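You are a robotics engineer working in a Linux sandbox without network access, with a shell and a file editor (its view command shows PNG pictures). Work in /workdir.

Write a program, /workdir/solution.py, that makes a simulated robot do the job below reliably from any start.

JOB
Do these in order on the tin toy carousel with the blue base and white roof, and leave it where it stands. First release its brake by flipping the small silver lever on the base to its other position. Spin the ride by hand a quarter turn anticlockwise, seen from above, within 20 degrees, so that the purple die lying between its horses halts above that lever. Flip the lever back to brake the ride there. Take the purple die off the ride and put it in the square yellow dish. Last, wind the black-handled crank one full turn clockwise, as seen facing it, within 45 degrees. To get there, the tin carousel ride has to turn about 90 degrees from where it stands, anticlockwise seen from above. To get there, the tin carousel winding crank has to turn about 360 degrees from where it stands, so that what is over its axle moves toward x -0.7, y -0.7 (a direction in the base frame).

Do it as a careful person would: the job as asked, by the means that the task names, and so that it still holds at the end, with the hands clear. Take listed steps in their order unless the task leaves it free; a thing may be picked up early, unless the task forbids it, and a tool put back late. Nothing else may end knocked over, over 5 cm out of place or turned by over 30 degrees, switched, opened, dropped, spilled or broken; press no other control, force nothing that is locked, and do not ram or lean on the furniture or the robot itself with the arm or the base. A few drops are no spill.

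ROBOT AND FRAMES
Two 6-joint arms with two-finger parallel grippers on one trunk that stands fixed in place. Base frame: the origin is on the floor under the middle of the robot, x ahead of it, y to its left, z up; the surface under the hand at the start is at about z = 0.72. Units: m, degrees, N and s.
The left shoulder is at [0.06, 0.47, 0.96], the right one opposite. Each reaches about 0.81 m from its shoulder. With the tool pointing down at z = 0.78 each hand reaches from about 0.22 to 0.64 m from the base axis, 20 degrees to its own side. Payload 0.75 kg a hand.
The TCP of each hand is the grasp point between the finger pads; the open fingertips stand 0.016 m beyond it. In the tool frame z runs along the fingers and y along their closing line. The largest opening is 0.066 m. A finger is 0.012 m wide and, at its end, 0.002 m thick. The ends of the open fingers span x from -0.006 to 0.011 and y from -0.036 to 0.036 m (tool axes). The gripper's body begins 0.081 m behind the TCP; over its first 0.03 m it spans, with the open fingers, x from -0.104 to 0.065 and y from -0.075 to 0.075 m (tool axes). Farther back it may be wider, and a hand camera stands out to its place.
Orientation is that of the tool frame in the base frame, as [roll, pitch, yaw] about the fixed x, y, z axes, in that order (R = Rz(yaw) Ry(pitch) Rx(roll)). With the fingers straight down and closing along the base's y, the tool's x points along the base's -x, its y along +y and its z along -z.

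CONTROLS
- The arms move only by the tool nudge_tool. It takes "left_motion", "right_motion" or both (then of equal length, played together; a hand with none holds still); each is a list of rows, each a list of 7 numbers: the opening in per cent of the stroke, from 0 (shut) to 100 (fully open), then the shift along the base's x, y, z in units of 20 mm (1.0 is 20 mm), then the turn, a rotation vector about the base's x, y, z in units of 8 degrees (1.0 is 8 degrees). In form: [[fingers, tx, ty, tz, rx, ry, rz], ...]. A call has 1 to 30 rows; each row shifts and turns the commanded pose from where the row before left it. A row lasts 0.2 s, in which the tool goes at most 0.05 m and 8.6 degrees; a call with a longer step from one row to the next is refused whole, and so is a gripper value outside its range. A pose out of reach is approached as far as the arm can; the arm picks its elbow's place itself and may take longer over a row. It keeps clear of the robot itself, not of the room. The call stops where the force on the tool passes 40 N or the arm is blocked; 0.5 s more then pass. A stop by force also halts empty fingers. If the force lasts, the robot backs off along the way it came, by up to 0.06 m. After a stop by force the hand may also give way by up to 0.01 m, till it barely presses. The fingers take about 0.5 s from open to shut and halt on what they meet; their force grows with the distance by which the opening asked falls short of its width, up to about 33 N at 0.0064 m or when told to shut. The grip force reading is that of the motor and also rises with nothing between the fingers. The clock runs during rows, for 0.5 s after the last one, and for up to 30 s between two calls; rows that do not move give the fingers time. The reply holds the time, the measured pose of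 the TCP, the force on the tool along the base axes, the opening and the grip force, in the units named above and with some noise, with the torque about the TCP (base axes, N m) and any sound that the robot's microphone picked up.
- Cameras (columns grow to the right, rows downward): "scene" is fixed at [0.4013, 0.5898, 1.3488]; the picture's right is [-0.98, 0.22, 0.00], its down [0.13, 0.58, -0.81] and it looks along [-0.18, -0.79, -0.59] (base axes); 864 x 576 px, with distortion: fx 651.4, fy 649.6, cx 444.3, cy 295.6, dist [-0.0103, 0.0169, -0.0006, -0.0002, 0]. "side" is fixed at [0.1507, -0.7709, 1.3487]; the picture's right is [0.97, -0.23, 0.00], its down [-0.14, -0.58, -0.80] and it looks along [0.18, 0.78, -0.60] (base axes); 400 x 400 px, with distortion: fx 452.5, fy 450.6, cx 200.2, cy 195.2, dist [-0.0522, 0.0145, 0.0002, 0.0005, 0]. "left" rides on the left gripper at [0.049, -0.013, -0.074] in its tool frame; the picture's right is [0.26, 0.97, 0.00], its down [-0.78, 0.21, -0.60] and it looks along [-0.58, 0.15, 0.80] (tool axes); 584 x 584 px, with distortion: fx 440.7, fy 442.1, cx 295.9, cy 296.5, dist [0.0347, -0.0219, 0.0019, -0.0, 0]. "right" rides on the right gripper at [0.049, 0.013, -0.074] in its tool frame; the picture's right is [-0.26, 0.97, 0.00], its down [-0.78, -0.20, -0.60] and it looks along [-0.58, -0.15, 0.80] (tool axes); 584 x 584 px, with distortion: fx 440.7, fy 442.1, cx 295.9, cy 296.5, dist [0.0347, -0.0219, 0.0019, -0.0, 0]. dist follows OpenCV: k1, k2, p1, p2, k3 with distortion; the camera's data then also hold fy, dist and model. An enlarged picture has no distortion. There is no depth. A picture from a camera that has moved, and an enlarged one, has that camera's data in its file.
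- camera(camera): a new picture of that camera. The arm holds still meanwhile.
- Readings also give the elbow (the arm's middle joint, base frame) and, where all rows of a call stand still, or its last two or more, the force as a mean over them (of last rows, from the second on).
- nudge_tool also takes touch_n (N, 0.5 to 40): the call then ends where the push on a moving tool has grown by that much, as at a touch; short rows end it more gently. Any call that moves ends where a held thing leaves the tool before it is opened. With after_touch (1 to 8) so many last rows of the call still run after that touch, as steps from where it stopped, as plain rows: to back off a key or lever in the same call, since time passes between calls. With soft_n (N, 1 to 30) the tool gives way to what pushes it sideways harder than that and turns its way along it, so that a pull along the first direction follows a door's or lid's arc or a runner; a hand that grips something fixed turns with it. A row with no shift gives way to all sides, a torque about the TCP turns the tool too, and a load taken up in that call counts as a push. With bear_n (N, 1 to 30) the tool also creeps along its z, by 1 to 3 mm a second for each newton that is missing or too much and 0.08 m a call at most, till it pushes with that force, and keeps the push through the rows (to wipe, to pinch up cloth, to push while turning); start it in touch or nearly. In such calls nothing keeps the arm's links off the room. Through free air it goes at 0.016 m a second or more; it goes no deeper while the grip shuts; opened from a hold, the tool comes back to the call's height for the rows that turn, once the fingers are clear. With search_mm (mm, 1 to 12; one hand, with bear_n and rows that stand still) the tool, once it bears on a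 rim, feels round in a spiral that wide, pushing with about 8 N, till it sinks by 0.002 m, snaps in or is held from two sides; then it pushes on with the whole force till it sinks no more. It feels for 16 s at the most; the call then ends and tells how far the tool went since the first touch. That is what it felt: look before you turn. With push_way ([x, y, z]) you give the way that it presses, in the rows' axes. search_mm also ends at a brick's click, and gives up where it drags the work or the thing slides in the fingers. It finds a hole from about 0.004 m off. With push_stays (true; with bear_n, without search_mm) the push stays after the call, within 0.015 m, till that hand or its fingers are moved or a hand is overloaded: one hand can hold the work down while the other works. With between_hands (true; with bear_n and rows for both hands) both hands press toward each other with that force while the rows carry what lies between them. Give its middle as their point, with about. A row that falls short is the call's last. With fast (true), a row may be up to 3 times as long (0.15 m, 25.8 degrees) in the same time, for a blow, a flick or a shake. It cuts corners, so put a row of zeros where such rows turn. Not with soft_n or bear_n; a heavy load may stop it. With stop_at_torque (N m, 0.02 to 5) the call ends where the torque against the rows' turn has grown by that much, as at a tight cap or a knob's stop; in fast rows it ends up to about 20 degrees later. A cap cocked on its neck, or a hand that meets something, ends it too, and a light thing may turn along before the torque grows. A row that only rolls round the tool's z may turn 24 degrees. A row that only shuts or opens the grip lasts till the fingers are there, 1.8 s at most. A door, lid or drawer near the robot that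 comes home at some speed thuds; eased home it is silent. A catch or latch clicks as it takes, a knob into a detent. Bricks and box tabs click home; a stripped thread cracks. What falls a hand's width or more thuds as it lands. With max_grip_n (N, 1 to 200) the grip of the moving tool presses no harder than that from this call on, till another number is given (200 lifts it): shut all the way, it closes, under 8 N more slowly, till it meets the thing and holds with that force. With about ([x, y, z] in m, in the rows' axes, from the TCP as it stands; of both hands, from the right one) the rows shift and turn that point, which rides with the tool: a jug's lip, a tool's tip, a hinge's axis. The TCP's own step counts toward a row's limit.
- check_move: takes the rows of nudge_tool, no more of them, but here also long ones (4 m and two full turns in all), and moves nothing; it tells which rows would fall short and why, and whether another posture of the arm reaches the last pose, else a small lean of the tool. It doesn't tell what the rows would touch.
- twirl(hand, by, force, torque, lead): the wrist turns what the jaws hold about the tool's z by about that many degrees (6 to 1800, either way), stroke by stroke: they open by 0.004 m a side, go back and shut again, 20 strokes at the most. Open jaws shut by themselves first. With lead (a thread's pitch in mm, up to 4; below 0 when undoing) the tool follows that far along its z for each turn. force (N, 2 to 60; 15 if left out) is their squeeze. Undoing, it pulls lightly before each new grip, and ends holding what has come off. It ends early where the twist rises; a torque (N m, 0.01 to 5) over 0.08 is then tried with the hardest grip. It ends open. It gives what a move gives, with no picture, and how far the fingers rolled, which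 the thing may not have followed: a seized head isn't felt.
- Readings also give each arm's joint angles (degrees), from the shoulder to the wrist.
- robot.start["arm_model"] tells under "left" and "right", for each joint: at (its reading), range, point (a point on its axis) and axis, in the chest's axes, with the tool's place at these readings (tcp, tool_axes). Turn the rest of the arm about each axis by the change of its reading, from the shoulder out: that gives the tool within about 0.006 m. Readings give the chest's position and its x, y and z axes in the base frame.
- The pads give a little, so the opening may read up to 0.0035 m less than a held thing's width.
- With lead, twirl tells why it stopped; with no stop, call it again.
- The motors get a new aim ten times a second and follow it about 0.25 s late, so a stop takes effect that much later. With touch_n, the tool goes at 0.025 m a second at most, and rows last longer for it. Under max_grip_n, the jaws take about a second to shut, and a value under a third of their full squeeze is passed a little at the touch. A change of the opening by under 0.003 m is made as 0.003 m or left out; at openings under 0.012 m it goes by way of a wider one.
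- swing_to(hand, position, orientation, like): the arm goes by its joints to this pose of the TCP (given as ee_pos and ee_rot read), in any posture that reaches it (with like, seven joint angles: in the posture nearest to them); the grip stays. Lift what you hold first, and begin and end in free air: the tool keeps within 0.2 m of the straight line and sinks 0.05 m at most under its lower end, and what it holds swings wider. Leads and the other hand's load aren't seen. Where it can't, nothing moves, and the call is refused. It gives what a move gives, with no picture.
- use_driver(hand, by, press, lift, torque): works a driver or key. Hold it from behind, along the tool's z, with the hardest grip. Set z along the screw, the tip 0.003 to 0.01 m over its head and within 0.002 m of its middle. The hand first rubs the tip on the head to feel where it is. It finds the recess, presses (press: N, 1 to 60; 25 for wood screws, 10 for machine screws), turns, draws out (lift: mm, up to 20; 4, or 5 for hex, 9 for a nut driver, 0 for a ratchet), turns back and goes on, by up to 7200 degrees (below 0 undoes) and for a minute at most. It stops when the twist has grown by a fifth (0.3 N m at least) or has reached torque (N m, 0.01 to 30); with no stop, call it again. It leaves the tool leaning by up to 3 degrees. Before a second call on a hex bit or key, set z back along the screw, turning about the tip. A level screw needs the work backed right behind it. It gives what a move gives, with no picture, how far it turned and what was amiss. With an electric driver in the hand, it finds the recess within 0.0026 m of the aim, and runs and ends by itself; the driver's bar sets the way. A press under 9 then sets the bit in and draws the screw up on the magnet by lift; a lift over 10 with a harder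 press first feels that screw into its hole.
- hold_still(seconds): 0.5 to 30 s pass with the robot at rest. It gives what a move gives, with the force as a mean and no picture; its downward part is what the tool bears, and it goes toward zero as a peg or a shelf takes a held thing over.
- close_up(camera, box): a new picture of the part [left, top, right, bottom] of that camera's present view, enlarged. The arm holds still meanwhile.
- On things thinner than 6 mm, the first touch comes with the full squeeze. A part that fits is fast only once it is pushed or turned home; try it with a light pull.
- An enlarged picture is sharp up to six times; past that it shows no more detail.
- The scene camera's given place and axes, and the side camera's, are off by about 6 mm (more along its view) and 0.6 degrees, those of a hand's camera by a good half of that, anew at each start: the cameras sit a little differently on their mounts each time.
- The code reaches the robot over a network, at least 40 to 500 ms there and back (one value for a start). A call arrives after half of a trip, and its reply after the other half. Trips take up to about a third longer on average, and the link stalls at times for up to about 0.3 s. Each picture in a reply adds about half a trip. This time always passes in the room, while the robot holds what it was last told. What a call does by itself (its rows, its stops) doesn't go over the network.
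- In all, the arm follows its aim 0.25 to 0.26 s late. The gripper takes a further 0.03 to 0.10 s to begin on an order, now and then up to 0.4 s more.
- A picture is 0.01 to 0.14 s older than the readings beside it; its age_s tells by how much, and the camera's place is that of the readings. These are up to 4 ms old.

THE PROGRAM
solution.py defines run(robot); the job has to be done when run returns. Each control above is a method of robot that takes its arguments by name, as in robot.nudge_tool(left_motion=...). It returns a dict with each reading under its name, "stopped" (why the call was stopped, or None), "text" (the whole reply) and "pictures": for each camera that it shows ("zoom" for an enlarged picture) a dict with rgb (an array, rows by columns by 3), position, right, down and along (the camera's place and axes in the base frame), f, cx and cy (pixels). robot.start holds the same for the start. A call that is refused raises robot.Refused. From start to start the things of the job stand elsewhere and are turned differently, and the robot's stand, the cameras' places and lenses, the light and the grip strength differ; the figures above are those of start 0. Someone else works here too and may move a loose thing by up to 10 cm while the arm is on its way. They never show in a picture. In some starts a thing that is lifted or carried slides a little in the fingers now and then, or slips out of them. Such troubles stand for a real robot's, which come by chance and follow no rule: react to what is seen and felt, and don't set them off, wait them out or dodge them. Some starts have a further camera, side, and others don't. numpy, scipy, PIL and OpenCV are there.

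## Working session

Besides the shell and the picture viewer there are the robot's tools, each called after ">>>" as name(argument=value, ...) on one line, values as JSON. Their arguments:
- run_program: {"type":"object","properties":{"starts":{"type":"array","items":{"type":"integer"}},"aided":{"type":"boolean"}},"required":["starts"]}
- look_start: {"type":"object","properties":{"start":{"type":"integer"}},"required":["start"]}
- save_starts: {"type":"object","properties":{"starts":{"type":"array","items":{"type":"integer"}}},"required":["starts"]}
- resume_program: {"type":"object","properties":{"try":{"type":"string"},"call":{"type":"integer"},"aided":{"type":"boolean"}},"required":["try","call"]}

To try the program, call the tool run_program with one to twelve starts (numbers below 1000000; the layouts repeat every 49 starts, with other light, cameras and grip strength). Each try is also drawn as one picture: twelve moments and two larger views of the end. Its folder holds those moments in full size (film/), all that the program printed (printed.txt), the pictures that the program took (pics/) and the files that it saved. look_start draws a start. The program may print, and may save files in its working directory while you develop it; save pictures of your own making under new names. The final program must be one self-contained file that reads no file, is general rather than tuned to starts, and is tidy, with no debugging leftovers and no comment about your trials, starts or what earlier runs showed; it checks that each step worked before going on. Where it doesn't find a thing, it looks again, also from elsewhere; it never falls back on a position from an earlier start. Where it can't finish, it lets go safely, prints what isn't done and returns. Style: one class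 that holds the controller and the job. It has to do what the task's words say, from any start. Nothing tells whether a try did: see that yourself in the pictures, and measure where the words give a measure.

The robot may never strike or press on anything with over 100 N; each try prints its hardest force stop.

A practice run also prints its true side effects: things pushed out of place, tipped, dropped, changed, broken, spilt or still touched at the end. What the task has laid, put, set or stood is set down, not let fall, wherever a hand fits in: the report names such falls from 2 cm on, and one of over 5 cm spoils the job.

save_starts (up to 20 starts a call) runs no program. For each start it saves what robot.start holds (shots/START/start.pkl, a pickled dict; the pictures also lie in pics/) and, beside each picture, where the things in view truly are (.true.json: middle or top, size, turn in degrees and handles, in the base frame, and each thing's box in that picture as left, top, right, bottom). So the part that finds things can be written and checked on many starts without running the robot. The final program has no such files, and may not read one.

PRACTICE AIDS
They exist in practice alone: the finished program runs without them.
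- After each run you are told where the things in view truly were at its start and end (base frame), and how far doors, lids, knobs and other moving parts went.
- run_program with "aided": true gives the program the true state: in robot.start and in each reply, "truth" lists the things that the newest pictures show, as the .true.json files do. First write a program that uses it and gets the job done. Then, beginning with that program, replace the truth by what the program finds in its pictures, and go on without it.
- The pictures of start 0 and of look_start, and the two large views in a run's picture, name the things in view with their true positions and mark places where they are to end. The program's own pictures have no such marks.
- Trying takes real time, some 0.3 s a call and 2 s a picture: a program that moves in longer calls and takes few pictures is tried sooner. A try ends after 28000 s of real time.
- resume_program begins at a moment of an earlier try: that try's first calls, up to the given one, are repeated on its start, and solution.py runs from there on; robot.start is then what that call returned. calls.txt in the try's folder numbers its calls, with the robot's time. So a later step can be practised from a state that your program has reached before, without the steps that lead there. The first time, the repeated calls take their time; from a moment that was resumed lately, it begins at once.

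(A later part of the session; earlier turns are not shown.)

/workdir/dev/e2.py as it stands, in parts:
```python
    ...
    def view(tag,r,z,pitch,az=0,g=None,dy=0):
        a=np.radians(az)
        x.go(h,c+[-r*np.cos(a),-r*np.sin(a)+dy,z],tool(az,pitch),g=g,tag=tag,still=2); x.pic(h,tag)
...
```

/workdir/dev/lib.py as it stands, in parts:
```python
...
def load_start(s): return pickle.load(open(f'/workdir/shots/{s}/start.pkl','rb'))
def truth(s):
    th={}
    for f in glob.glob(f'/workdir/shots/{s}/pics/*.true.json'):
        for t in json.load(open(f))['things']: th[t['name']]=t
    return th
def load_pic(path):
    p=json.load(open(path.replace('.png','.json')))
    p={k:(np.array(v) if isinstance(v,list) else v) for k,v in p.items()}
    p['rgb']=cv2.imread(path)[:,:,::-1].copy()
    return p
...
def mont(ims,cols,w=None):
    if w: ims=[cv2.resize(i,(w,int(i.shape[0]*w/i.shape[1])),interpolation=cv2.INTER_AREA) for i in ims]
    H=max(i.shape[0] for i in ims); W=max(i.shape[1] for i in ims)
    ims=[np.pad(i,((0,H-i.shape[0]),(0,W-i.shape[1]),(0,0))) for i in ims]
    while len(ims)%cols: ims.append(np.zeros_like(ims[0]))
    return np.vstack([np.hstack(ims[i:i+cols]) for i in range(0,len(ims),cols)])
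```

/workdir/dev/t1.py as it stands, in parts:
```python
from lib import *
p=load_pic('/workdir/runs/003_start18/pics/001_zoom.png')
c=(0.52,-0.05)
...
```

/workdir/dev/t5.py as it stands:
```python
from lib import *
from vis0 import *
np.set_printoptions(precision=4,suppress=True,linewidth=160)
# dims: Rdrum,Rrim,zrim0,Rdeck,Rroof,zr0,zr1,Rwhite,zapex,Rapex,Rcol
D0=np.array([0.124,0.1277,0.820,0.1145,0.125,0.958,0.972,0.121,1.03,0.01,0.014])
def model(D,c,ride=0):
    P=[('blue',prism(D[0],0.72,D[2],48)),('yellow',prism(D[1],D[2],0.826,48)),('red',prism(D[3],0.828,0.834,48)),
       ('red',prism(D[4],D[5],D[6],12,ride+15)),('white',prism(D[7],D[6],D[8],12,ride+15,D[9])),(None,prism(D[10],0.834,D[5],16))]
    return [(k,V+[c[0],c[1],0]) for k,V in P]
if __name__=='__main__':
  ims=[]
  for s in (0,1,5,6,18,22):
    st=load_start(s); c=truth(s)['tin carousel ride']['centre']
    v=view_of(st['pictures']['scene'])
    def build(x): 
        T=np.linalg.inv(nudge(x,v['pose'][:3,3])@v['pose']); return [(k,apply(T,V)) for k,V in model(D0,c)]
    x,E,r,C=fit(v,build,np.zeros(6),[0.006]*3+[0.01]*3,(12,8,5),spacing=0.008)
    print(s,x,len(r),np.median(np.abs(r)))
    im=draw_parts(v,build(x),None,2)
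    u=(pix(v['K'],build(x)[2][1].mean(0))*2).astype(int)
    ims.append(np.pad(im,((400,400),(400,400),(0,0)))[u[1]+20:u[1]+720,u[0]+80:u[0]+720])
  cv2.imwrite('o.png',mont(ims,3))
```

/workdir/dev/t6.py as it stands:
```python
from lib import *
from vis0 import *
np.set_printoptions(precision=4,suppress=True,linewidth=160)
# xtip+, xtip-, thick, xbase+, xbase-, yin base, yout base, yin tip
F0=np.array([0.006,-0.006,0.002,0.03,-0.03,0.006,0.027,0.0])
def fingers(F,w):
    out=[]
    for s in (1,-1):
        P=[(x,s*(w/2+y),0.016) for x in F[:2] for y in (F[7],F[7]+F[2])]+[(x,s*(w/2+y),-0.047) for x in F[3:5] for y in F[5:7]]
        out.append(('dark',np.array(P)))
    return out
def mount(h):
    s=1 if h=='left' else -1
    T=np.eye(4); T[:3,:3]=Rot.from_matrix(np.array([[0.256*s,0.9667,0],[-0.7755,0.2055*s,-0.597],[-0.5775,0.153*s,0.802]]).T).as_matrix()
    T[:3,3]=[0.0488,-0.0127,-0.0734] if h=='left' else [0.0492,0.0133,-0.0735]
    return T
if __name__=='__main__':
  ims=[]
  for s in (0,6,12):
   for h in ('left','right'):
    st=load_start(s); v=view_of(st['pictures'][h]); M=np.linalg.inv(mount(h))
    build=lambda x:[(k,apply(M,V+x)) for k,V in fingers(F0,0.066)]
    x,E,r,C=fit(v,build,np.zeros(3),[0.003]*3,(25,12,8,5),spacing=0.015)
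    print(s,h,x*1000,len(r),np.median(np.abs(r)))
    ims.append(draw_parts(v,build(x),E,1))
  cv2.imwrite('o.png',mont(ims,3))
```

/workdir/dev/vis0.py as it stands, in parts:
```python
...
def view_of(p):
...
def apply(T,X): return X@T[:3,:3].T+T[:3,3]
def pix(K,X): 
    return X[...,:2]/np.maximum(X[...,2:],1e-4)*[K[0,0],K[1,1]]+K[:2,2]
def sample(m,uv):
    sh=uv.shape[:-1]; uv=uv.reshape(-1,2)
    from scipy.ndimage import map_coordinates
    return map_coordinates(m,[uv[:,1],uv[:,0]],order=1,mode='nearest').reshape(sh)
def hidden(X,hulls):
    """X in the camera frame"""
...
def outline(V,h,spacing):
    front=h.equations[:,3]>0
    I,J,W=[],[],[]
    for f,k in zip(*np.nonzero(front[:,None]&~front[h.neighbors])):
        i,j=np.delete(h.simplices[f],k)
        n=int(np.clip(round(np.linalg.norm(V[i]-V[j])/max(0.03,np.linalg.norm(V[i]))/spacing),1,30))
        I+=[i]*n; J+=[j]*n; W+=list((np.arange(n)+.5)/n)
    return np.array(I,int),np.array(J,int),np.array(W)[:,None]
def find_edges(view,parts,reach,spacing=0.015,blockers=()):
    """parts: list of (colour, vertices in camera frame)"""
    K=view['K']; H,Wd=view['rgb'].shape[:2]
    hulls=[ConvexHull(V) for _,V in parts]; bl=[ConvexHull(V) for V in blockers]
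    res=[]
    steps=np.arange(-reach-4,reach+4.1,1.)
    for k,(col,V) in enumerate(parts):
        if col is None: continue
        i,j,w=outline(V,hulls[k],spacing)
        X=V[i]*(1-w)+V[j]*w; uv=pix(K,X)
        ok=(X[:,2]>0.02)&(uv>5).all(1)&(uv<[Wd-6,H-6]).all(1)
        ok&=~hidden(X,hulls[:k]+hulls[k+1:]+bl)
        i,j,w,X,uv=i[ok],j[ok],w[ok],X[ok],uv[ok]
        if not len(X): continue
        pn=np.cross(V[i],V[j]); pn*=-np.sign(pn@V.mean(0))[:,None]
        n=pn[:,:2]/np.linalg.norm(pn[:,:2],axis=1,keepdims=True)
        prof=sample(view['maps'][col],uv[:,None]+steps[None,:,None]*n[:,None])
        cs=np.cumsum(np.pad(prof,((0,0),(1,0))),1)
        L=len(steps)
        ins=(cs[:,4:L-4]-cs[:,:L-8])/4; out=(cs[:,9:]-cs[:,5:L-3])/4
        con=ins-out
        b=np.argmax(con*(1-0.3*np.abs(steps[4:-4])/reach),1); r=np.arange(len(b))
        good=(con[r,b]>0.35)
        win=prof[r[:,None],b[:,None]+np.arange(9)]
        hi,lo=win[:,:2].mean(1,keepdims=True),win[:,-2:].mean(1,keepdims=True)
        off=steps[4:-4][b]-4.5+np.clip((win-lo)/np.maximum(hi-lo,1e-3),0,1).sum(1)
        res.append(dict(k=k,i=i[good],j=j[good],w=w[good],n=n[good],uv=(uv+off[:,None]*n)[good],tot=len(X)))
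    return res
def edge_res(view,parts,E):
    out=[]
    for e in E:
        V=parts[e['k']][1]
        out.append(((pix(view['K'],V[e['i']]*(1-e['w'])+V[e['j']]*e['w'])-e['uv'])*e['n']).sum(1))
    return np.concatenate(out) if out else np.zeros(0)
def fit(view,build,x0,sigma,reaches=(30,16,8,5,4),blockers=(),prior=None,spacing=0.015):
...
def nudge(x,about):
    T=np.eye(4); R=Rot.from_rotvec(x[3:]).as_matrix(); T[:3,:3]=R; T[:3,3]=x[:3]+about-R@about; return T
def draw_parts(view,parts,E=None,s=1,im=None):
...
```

View /workdir/dev/o.png

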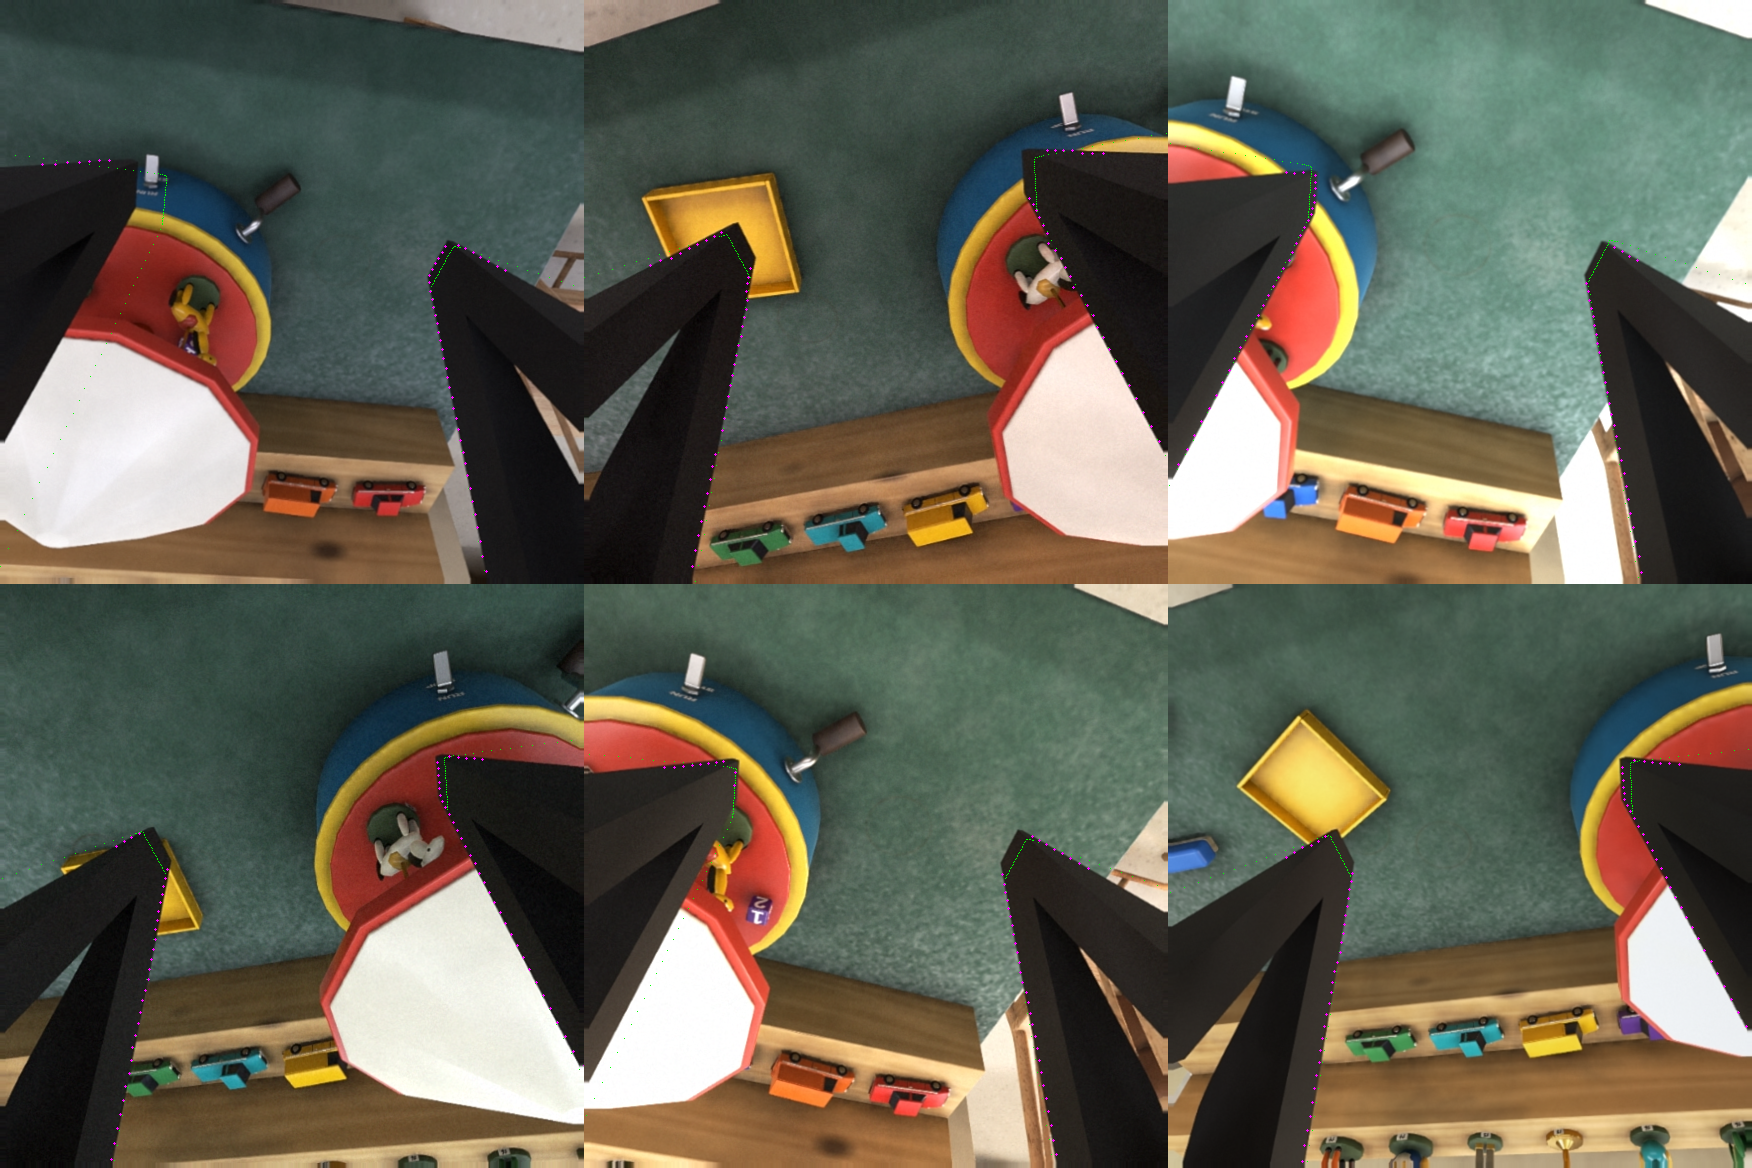

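```bash
cd /workdir/dev; cat >> vis0.py <<'E'
def outline_points(view,parts,spacing=0.015,blockers=(),margin=0):
    K=view['K']; H,Wd=view['rgb'].shape[:2]
    hulls=[ConvexHull(V) for _,V in parts]; bl=[ConvexHull(V) for V in blockers]
    for k,(col,V) in enumerate(parts):
        if col is None: continue
        i,j,w=outline(V,hulls[k],spacing)
        X=V[i]*(1-w)+V[j]*w; uv=pix(K,X)
        ok=(X[:,2]>0.02)&(uv>5-margin).all(1)&(uv<[Wd-6+margin,H-6+margin]).all(1)
        ok&=~hidden(X,hulls[:k]+hulls[k+1:]+bl)
        if not ok.any(): continue
        i,j,w,X=i[ok],j[ok],w[ok],X[ok]
        pn=np.cross(V[i],V[j]); pn*=-np.sign(pn@V.mean(0))[:,None]
        yield k,col,i,j,w,X,pn[:,:2]/np.linalg.norm(pn[:,:2],axis=1,keepdims=True)
def search(view,parts,shifts,gap,blockers=(),spacing=0.03):
    """shifts in the camera frame"""
    score=np.zeros(len(shifts)); tot=0
    for k,col,i,j,w,X,n in outline_points(view,parts,spacing,blockers):
        m=cv2.GaussianBlur(view['maps'][col],(0,0),gap/2)
        uv=pix(view['K'],X[None]+shifts[:,None])
        score+=(sample(m,uv-gap*n)-sample(m,uv+gap*n)).clip(-.3,.8).sum(1); tot+=len(X)
    return shifts[np.argmax(score)],score.max()/max(tot,1)
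def grid(r,n): 
    return np.stack(np.meshgrid(*[np.linspace(-a,a,b) for a,b in zip(r,n)]),-1).reshape(-1,len(r))
def joint(items,D,sD,iters=4,reach=6):
    """items: dict(view,build(x,D),x,sigma,blockers)"""
    D=D.copy(); D00=D.copy()
    for it in range(iters):
        S=np.eye(len(D)); g=(D-D00)/sD; keep=[]; rs=[]
        for m in items:
            v,b,x,sg=m['view'],m['build'],m['x'],m['sigma']
            E=find_edges(v,b(x,D),reach,m.get('spacing',0.015),m.get('blockers',())); r=edge_res(v,b(x,D),E)
            if len(r)<10: keep.append(None); continue
            Jx=np.array([(edge_res(v,b(x+d,D),E)-r)/1e-3 for d in np.diag(sg*1e-3)]).T
            Jd=np.array([(edge_res(v,b(x,D+d),E)-r)/1e-3 for d in np.diag(sD*1e-3)]).T
            s=max(1,reach/5); w=1/(1+(r/s)**2)/(9*s*s)
            A=Jx.T@(Jx*w[:,None])+np.eye(len(x)); B=Jx.T@(Jd*w[:,None]); a=Jx.T@(w*r)+(x-m.get('prior',0))/sg
            Ai=np.linalg.inv(A)
            S+=Jd.T@(Jd*w[:,None])-B.T@Ai@B; g+=Jd.T@(w*r)-B.T@Ai@a; keep.append((Ai,a,B)); rs.append(r)
        d=-np.linalg.solve(S,g); D+=d*sD
        for m,k in zip(items,keep):
            if k: m['x']=m['x']-m['sigma']*(k[0]@(k[1]+k[2]@d))
        print(it,'med',np.median(np.abs(np.concatenate(rs))).round(3),len(np.concatenate(rs)),(D*1000).round(2))
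    print('sd',(np.sqrt(np.diag(np.linalg.inv(S)))*sD*1000).round(2))
    return D
E
cat > t7.py <<'E'
from lib import *
from vis0 import *
from t6 import *
items=[]
pics=[(h,load_start(s)['pictures'][h],0.066) for s in range(30) for h in('left','right')]
for run in ('005_start4','005_start18'):
    for e in pickle.load(open(f'/workdir/runs/{run}/log.pkl','rb')):
        pics.append((e['cam'],e['pic'],e['read'][e['cam']+'_gripper_width']))
F=np.array([0.006,-0.006,0.002,0.028,-0.03,0.008,0.027,0.0])
for h,p,w in pics:
    v=view_of(p); v['maps']={'dark':v['maps']['dark']}; del v['f']; M=np.linalg.inv(mount(h))
    def build(x,F,M=M,w=w): return [(k,apply(M@nudge(x,np.linalg.inv(M)[:3,3]),V)) for k,V in fingers(F,w)]
    sh,sc=search(v,build(np.zeros(6),F),grid([.009]*3,[13,13,7]),6)
    x=np.r_[M[:3,:3].T@sh,0,0,0]
    items.append(dict(view=v,build=build,x=x,sigma=np.array([.003]*3+[.004]*3),h=h))
for reach in (16,10,5):
    F=joint(items,F,np.array([.003,.003,1e-5,.01,.01,.01,.01,.003]),4,reach)
X=np.array([m['x'] for m in items])
for h in (0,1): print(X[h:60:2].mean(0)*1000,X[h:60:2].std(0)*1000)
print(X[60:]*1000)
cv2.imwrite('o.png',mont([draw_parts(m['view'],m['build'](m['x'],F)) for m in [items[i] for i in (0,1,12,25,63,64)]],3))
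E
time python3 t7.py
```

```text
0 med 2.874 6714 [  7.84  -2.71   2.    23.59 -23.52   5.96  26.44   0.5 ]
1 med 1.2 7172 [  8.14  -1.63   2.    22.69 -22.5    5.52  26.14   0.06]
2 med 0.844 7205 [  8.26  -1.26   2.    22.38 -22.27   5.41  26.35  -0.11]
3 med 0.776 7205 [  8.32  -1.15   2.    22.21 -22.23   5.39  26.66  -0.16]
sd [0.37 0.43 0.01 0.73 0.71 0.32 1.82 0.14]
0 med 0.75 7131 [  8.47  -1.     2.    22.15 -22.12   5.38  27.06  -0.21]
1 med 0.592 7124 [  8.49  -0.99   2.    22.1  -22.15   5.4   27.17  -0.22]
2 med 0.557 7118 [  8.5   -0.98   2.    22.07 -22.16   5.4   27.22  -0.22]
3 med 0.554 7115 [  8.5   -0.99   2.    22.1  -22.17   5.41  27.1   -0.22]
sd [0.36 0.4  0.01 0.59 0.56 0.23 1.32 0.12]
0 med 0.546 7062 [  8.53  -1.     2.    22.03 -22.14   5.4   27.26  -0.23]
1 med 0.464 7055 [  8.54  -1.01   2.    21.98 -22.16   5.41  27.37  -0.23]
2 med 0.442 7043 [  8.56  -1.01   2.    21.96 -22.16   5.41  27.39  -0.23]
3 med 0.434 7036 [  8.56  -1.01   2.    21.94 -22.17   5.42  27.42  -0.23]
sd [0.35 0.37 0.01 0.48 0.45 0.16 0.88 0.1 ]
[ 0.1503 -0.97   -0.2382  0.4572  0.059   0.3942] [2.8732 2.2626 3.3614 1.0689 0.721  1.8154]
[ 1.1101  0.6543 -0.2214 -0.0303  0.0683 -0.4777] [3.0194 2.2544 2.3424 1.3263 0.6715 1.4056]
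[[ 4.1442  0.5647 -3.0523 -1.2803  0.9184  1.4902]
 [ 4.2301  0.4955 -2.6374 -1.0049  0.829   0.8262]
 [ 4.2837  0.4858 -2.5161 -0.5775  0.2903  1.4054]
 [ 4.2659  0.4854 -2.3377 -1.1495  0.7264  1.1255]
 [ 4.8797  0.7875 -4.6064  1.6718 -1.5571 -0.1416]
 [ 4.2518  0.5026 -2.307   0.523   0.1629  0.5241]
 [ 4.2059  0.5256 -2.6024  0.6101  0.4538  0.575 ]
 [ 4.8968  0.7163 -3.4814  1.8311 -1.1605 -0.3573]
 [ 4.1941  0.5513 -2.1317 -0.0568  0.5379  1.7678]
 [ 4.2881  0.4591 -2.1594  0.3023  0.161   0.733 ]
 [-8.47    1.6693  2.609   1.2089 -0.7016 -1.5842]
 [-8.4361  1.6957  2.2953  0.6073 -0.5638 -0.9987]
 [-8.6406  1.7564  1.4391 -0.1669 -1.2372 -0.5345]
 [-8.3354  1.6563  2.9445  1.3903 -0.3727 -1.8017]
 [-7.0987  1.9929  0.6066  0.6058 -1.2161 -0.7715]
 [-8.142   1.6752  4.3852 -0.0743  0.1544 -0.6482]
 [-8.1219  1.6709  4.3246 -0.0325  0.2013 -0.7832]
 [-7.2834  1.8621  2.6415  0.7708 -0.9805 -1.196 ]
 [-8.4353  1.6997  2.9001  0.0322 -0.7246 -0.6329]
 [-8.359   1.7102  2.9831  0.0585 -0.8859 -0.7085]]
real	0m7.898s
user	0m7.412s
sys	0m0.564s
```

View /workdir/dev/o.png

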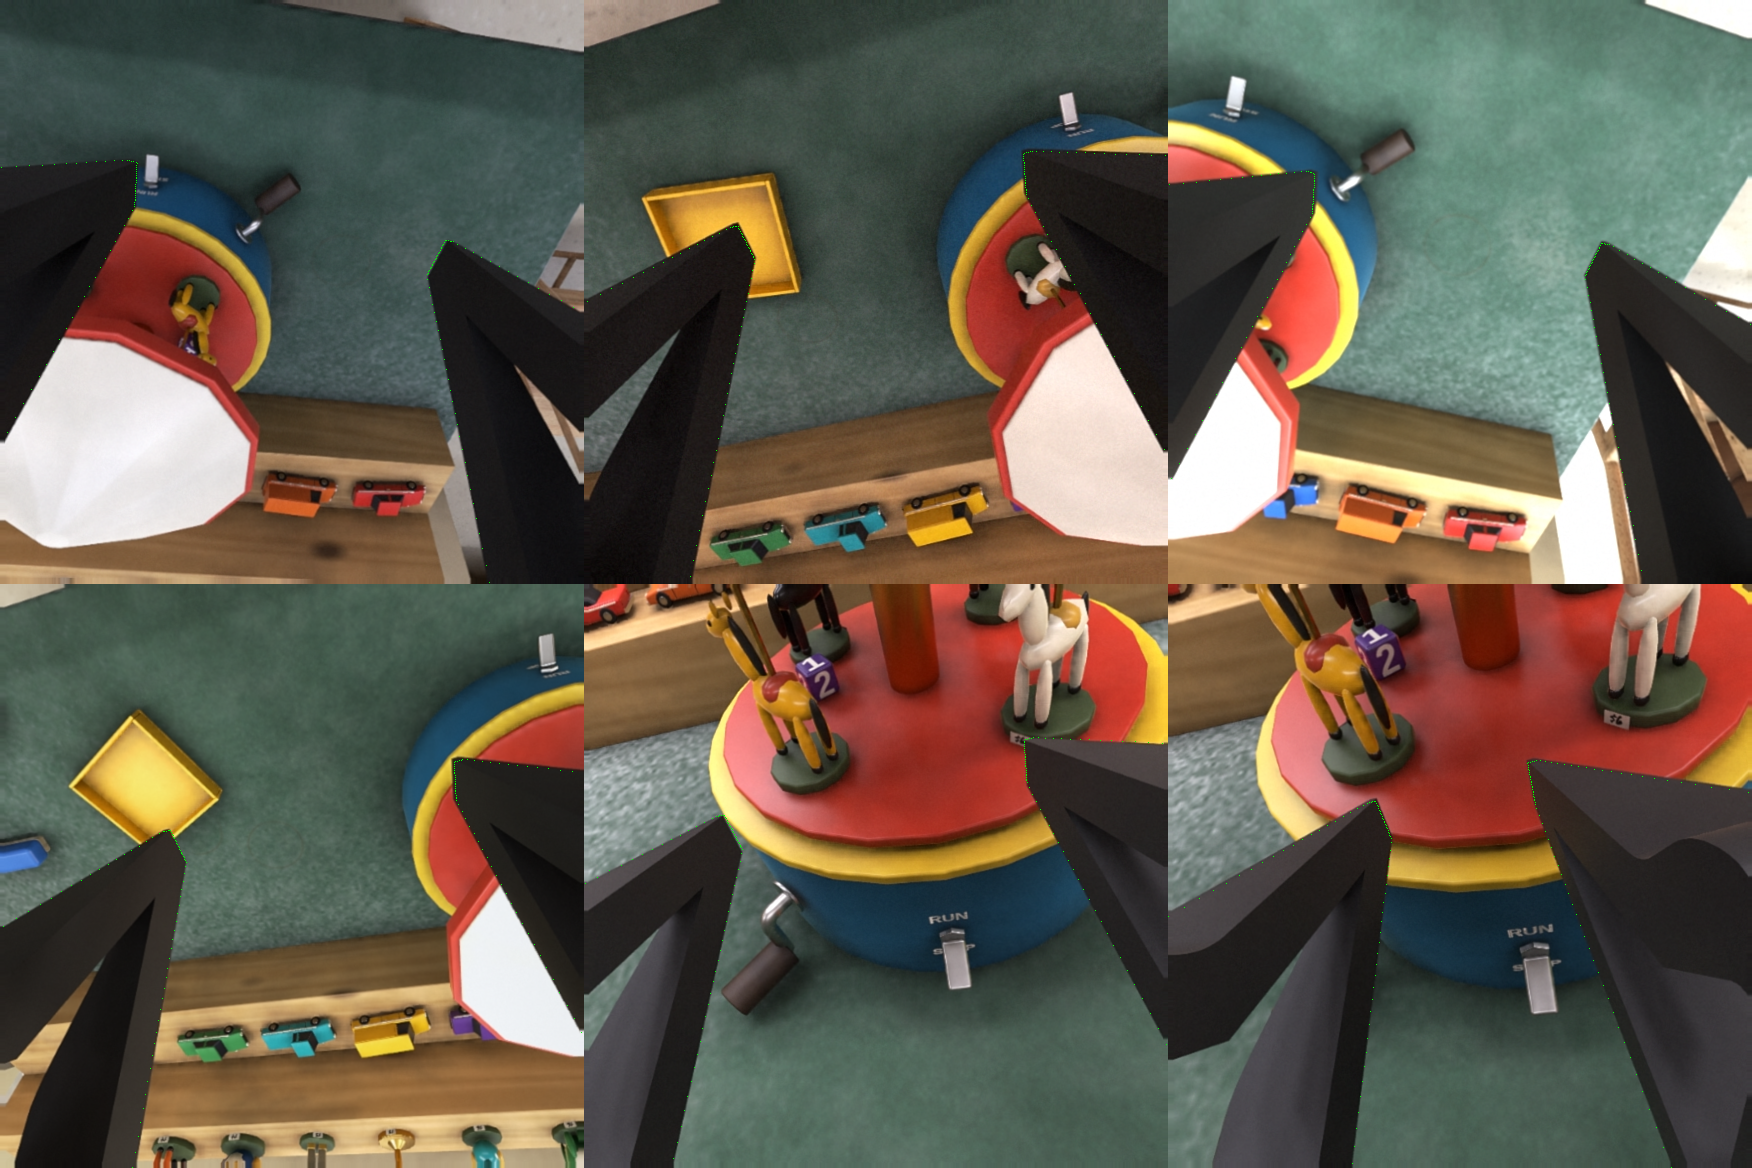

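```bash
cd /workdir/dev; cat > t8.py <<'E'
from lib import *
from vis0 import *
from t6 import fingers,mount
from t5 import model,D0
F=np.array([8.56,-1.01,2.,21.94,-22.17,5.42,27.42,-0.23])/1000
items=[]
for run in ('005_start4','005_start18'):
    log=pickle.load(open(f'/workdir/runs/{run}/log.pkl','rb'))
    c=[t for t in log[0]['truth'] if t['name']=='tin carousel ride'][0]['centre']
    off={'005_start4':[.0042,.0005,-.0025],'005_start18':[-.0084,.0017,.003]}[run]
    for e in log:
        h=e['cam']; v=view_of(e['pic']); M=np.linalg.inv(mount(h)); w=e['read'][h+'_gripper_width']
        bl=[apply(M,V+off) for k,V in fingers(F+[.002,-.002,.002,.008,-.004,0,.002,-.001],w)]
        tcp=np.array(e['read'][h+'_ee_pos'])
        def build(x,D,v=v,tcp=tcp,c=c):
            T=np.linalg.inv(nudge(x,tcp)@v['pose']); return [(k,apply(T,V)) for k,V in model(D,c)]
        sh,sc=search(v,build(np.zeros(6),D0),grid([.036]*3,[13,13,9]),6,bl)
        x0=np.r_[-v['pose'][:3,:3]@sh,0,0,0]; sg=np.array([.015]*3+[.07]*3)
        x,E,r,C=fit(v,lambda x:build(x,D0),x0,sg,(20,12,8,5),bl,np.zeros(6))
        items.append(dict(view=v,build=build,x=x,sigma=sg,blockers=bl,tag=e['tag'],off=off,tcp=tcp,R=Rot.from_euler('xyz',e['read'][h+'_ee_rot'],degrees=True).as_matrix(),C=C))
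n=len(items)
for s in range(39):
    st=load_start(s); c=truth(s)['tin carousel ride']['centre']
    v=view_of(st['pictures']['scene']); del v['f']
    def build(x,D,v=v,c=c): 
        T=np.linalg.inv(nudge(x,v['pose'][:3,3])@v['pose']); return [(k,apply(T,V)) for k,V in model(D,c)]
    sg=np.array([0.006]*3+[0.01]*3)
    x,E,r,C=fit(v,lambda x:build(x,D0),np.zeros(6),sg,(12,8,5),spacing=0.008)
    items.append(dict(view=v,build=build,x=x,sigma=sg,spacing=0.01))
sD=np.full(len(D0),.003); sD[1]=1e-5
D=joint(items,D0,sD,5,5)
for m in items[:n]:
    x=m['x']; T=nudge(x,m['tcp']); tip=m['tcp']+m['R']@m['off']
    print('%-6s'%m['tag'],'tcp err',((apply(T,tip)-m['tcp'])*1000).round(1),'rot',np.degrees(x[3:]).round(2),'sd',(np.sqrt(np.diag(m['C']))*[1000,1000,1000,57,57,57]).round(2))
cv2.imwrite('o.png',mont([draw_parts(m['view'],m['build'](m['x'],D)) for m in [items[i] for i in (0,1,3,5,6,13)]],3))
E
time python3 t8.py
```

```text
0 med 0.452 15526 [ 123.57  127.7   820.93  114.28  125.36  956.48  971.84  120.44 1030.3    10.96   14.  ]
1 med 0.353 15552 [ 123.44  127.7   821.16  114.23  125.52  956.33  971.81  120.31 1030.35   11.01   14.  ]
2 med 0.344 15562 [ 123.38  127.7   821.23  114.21  125.59  956.27  971.81  120.28 1030.38   11.02   14.  ]
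3 med 0.339 15547 [ 123.36  127.7   821.25  114.2   125.62  956.25  971.81  120.27 1030.41   10.97   14.  ]
4 med 0.339 15552 [ 123.35  127.7   821.26  114.2   125.63  956.24  971.81  120.27 1030.42   10.98   14.  ]
sd [0.12 0.01 0.16 0.08 0.14 0.21 0.18 0.12 0.8  1.58 3.  ]
over   tcp err [-8.5 13.3  8.8] rot [-0.23 -4.05  2.78] sd [0.46 3.19 0.47 0.13 0.11 0.7 ]
over2  tcp err [-8.4 15.7  8.3] rot [-0.15 -3.64  3.29] sd [0.72 4.51 0.38 0.12 0.15 1.04]
over3  tcp err [-9.1 14.   3.1] rot [-0.23 -2.53  5.08] sd [2.04 6.76 0.77 0.19 0.18 1.62]
die    tcp err [-6.9 15.4  6.5] rot [-0.76 -3.81  3.3 ] sd [0.41 4.54 0.5  0.18 0.15 1.43]
die2   tcp err [-6.7 16.6  6.2] rot [-0.76 -3.73  2.94] sd [0.48 4.59 0.56 0.26 0.18 1.63]
lev1   tcp err [-2.4 12.4  4.7] rot [-0.81 -3.44  3.41] sd [0.71 4.16 0.41 0.17 0.27 1.2 ]
lev2   tcp err [ 0.5 14.   4.6] rot [-0.99 -2.21  2.66] sd [2.1  6.68 2.91 1.22 1.18 1.86]
lev3   tcp err [-4.4  9.8  7.6] rot [ 0.93 -4.47  2.38] sd [2.24 6.74 3.2  1.4  1.65 1.92]
lev4   tcp err [-4.4 12.5  5.3] rot [-0.59 -3.93  3.21] sd [0.47 4.79 0.5  0.21 0.19 1.32]
back   tcp err [-4.7  9.4  7.3] rot [-0.52 -4.25  2.72] sd [0.62 3.49 0.53 0.16 0.15 0.81]
over   tcp err [  8.5 -21.3 -10.3] rot [ 2.8   3.91 -4.51] sd [0.49 2.69 0.42 0.11 0.11 0.63]
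over2  tcp err [  8.3 -24.2  -7.6] rot [ 2.89  3.16 -5.16] sd [0.62 5.38 0.38 0.15 0.13 1.28]
over3  tcp err [ 10.4 -25.2  -2.8] rot [ 2.98  2.67 -6.66] sd [3.14 6.37 0.86 0.2  0.18 1.66]
die    tcp err [  6.3 -26.1  -6.5] rot [ 3.23  2.78 -4.85] sd [0.67 3.77 0.47 0.19 0.16 1.28]
die2   tcp err [  6.3 -24.9  -6.4] rot [ 3.1   2.44 -5.71] sd [0.66 3.38 0.53 0.24 0.2  1.31]
lev1   tcp err [  4.8 -23.5  -5.5] rot [ 2.91  2.87 -5.57] sd [0.97 3.78 0.58 0.19 0.28 1.18]
lev2   tcp err [  4.7 -23.2  -5.5] rot [ 2.91  2.88 -5.64] sd [0.98 3.76 0.56 0.19 0.27 1.17]
lev3   tcp err [  4.3 -25.9  -5.2] rot [ 2.59  3.14 -4.03] sd [1.   3.36 0.69 0.25 0.27 1.1 ]
lev4   tcp err [  4.4 -21.7  -7.3] rot [ 3.16  3.3  -5.45] sd [0.71 4.97 0.69 0.23 0.22 1.45]
back   tcp err [  3.8 -17.7  -9.8] rot [ 2.8   4.16 -4.62] sd [0.79 2.98 0.48 0.13 0.15 0.72]
real	0m15.194s
user	0m14.278s
sys	0m0.948s
```

View /workdir/dev/o.png

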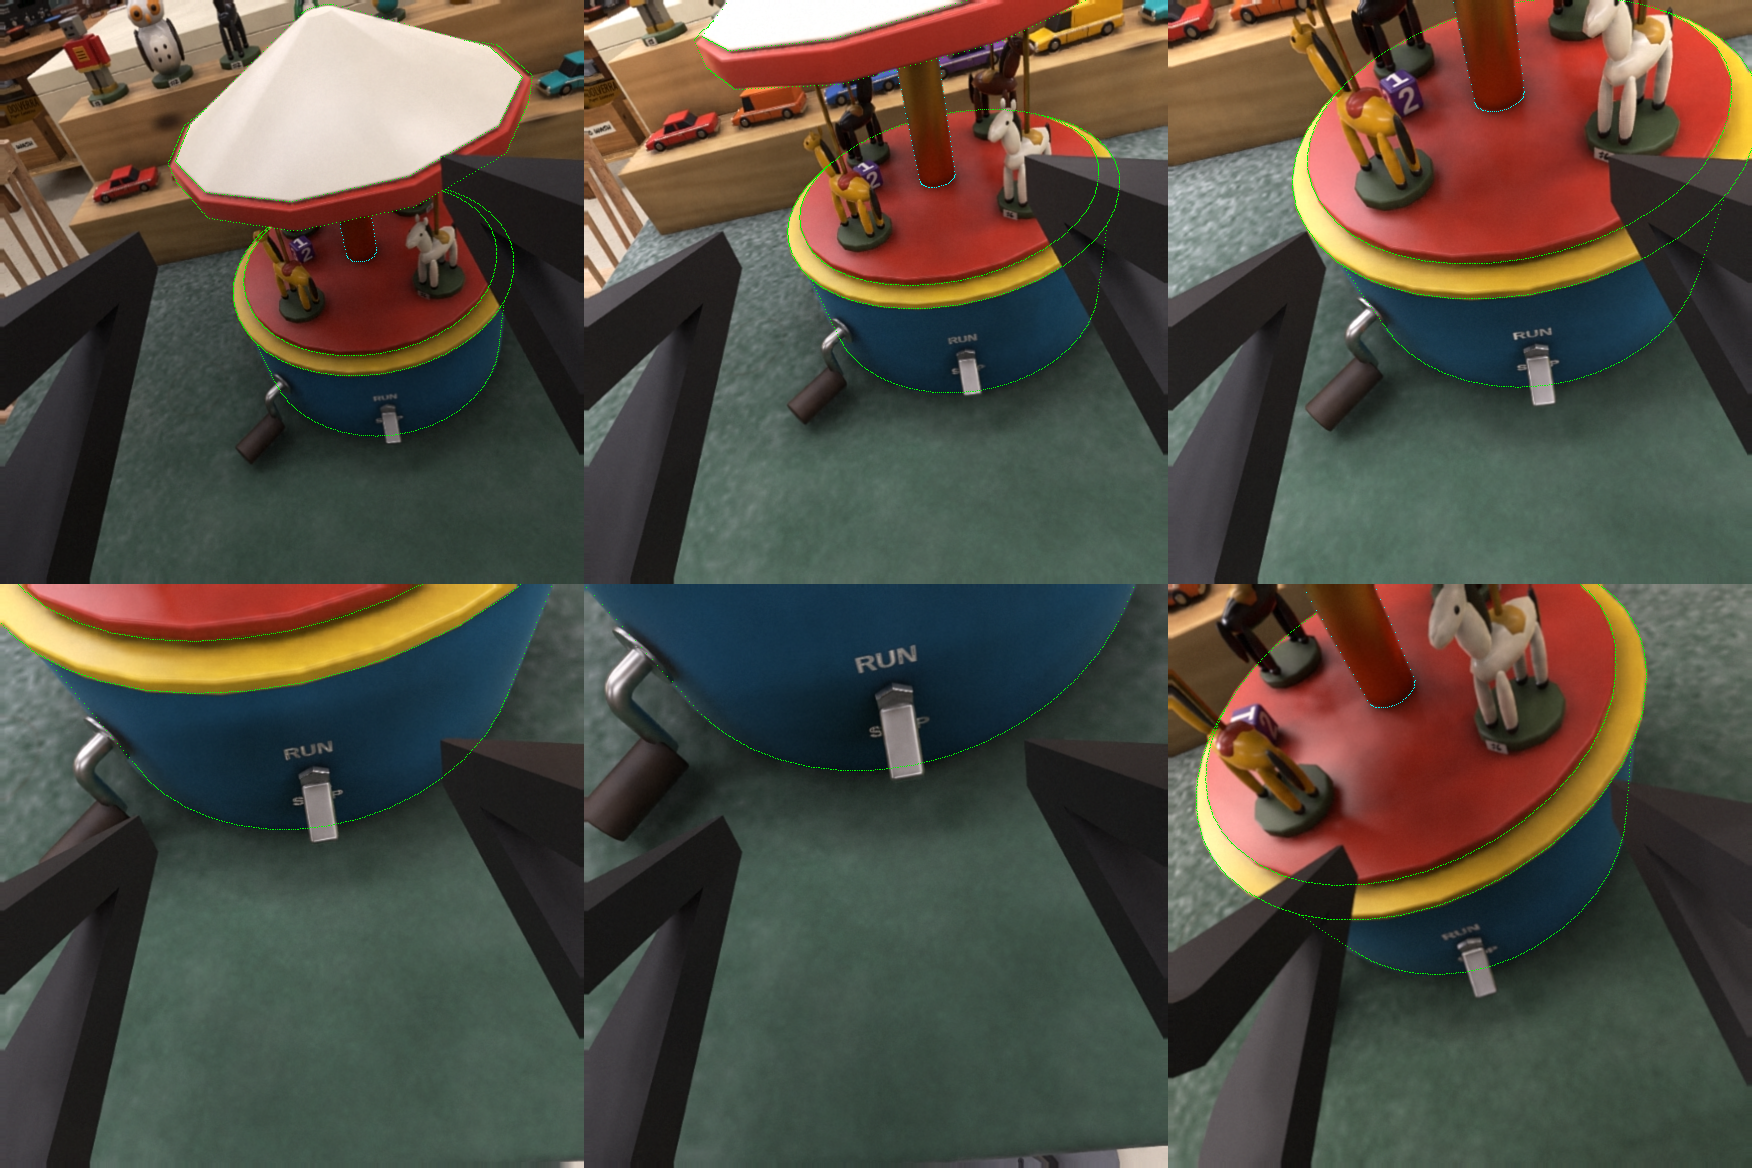

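```bash
cd /workdir/dev; cat >> t8.py <<'E'
pickle.dump([dict(rgb=m['view']['rgb'],K=m['view']['K'],pose=nudge(m['x'],m['tcp'] if 'tcp' in m else m['view']['pose'][:3,3])@m['view']['pose']) for m in items],open('fitted.pkl','wb'))
E
python3 t8.py >/dev/null
cat > t9.py <<'E'
from lib import *
from vis0 import *
from t5 import model
D=np.array([123.35,127.7,821.26,114.2,125.63,956.24,971.81,120.27,1030.42,10.98,14.])/1000
it=pickle.load(open('fitted.pkl','rb'))
def rect(m,o,u,v,ur,vr,s=5000):
    U,V=np.meshgrid(np.arange(ur[0],ur[1],1/s),np.arange(vr[1],vr[0],-1/s))
    X=o+U[...,None]*u+V[...,None]*v
    uv=pix(m['K'],apply(np.linalg.inv(m['pose']),X)).astype(np.float32)
    im=cv2.remap(m['rgb'][:,:,::-1],uv[...,0],uv[...,1],cv2.INTER_CUBIC); im=(255*(im/255.)**.7).astype(np.uint8); o=im.copy()
    for a in np.arange(np.ceil(ur[0]*100),ur[1]*100): 
        x=int((a/100-ur[0])*s); cv2.line(im,(x,0),(x,9999),(0,255,0)); cv2.putText(im,'%d'%a,(x+2,12),0,.45,(255,255,255))
    for a in np.arange(np.ceil(vr[0]*100),vr[1]*100): 
        y=int((vr[1]-a/100)*s); cv2.line(im,(0,y),(9999,y),(0,255,0)); cv2.putText(im,'%d'%a,(2,y-2),0,.45,(255,255,255))
    return cv2.addWeighted(im,.6,o,.4,0)
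ims=[]
p=load_pic('/workdir/runs/003_start18/pics/001_zoom.png'); v=view_of(p); c=np.array([.52,-.05,0])
def build(x): 
    T=np.linalg.inv(nudge(x,v['pose'][:3,3])@v['pose']); return [(k,apply(T,V)) for k,V in model(D,c)]
x,E,r,C=fit(v,build,np.zeros(6),[0.006]*3+[0.01]*3,(20,12,8,5),spacing=0.008)
m=dict(rgb=v['rgb'],K=v['K'],pose=nudge(x,v['pose'][:3,3])@v['pose'])
Z=np.array([0,0,1.])
def e(a): return np.array([np.cos(np.radians(a)),np.sin(np.radians(a)),0])
for a in (135,315,45): ims.append(rect(m,c+0.08*e(a),e(a+90),Z,(-.05,.05),(.825,.93),6000))
ims.append(rect(it[3],np.array([.57,0,.84]),e(0),e(90),(-.12,.0),(-.1,.1),3000))
ims.append(rect(m,c+[0,0.001,0],e(180),Z,(.11,.19),(.73,.81),7000))
p=load_pic('/workdir/runs/003_start18/pics/002_zoom.png'); v2=view_of(p); m2=dict(rgb=v2['rgb'],K=v2['K'],pose=m['pose'])
ims.append(rect(m2,c,e(135),Z,(.11,.21),(.715,.8),6000))
cv2.imwrite('o.png',mont(ims,3))
E
python3 t9.py
```

```text
(no output)
```

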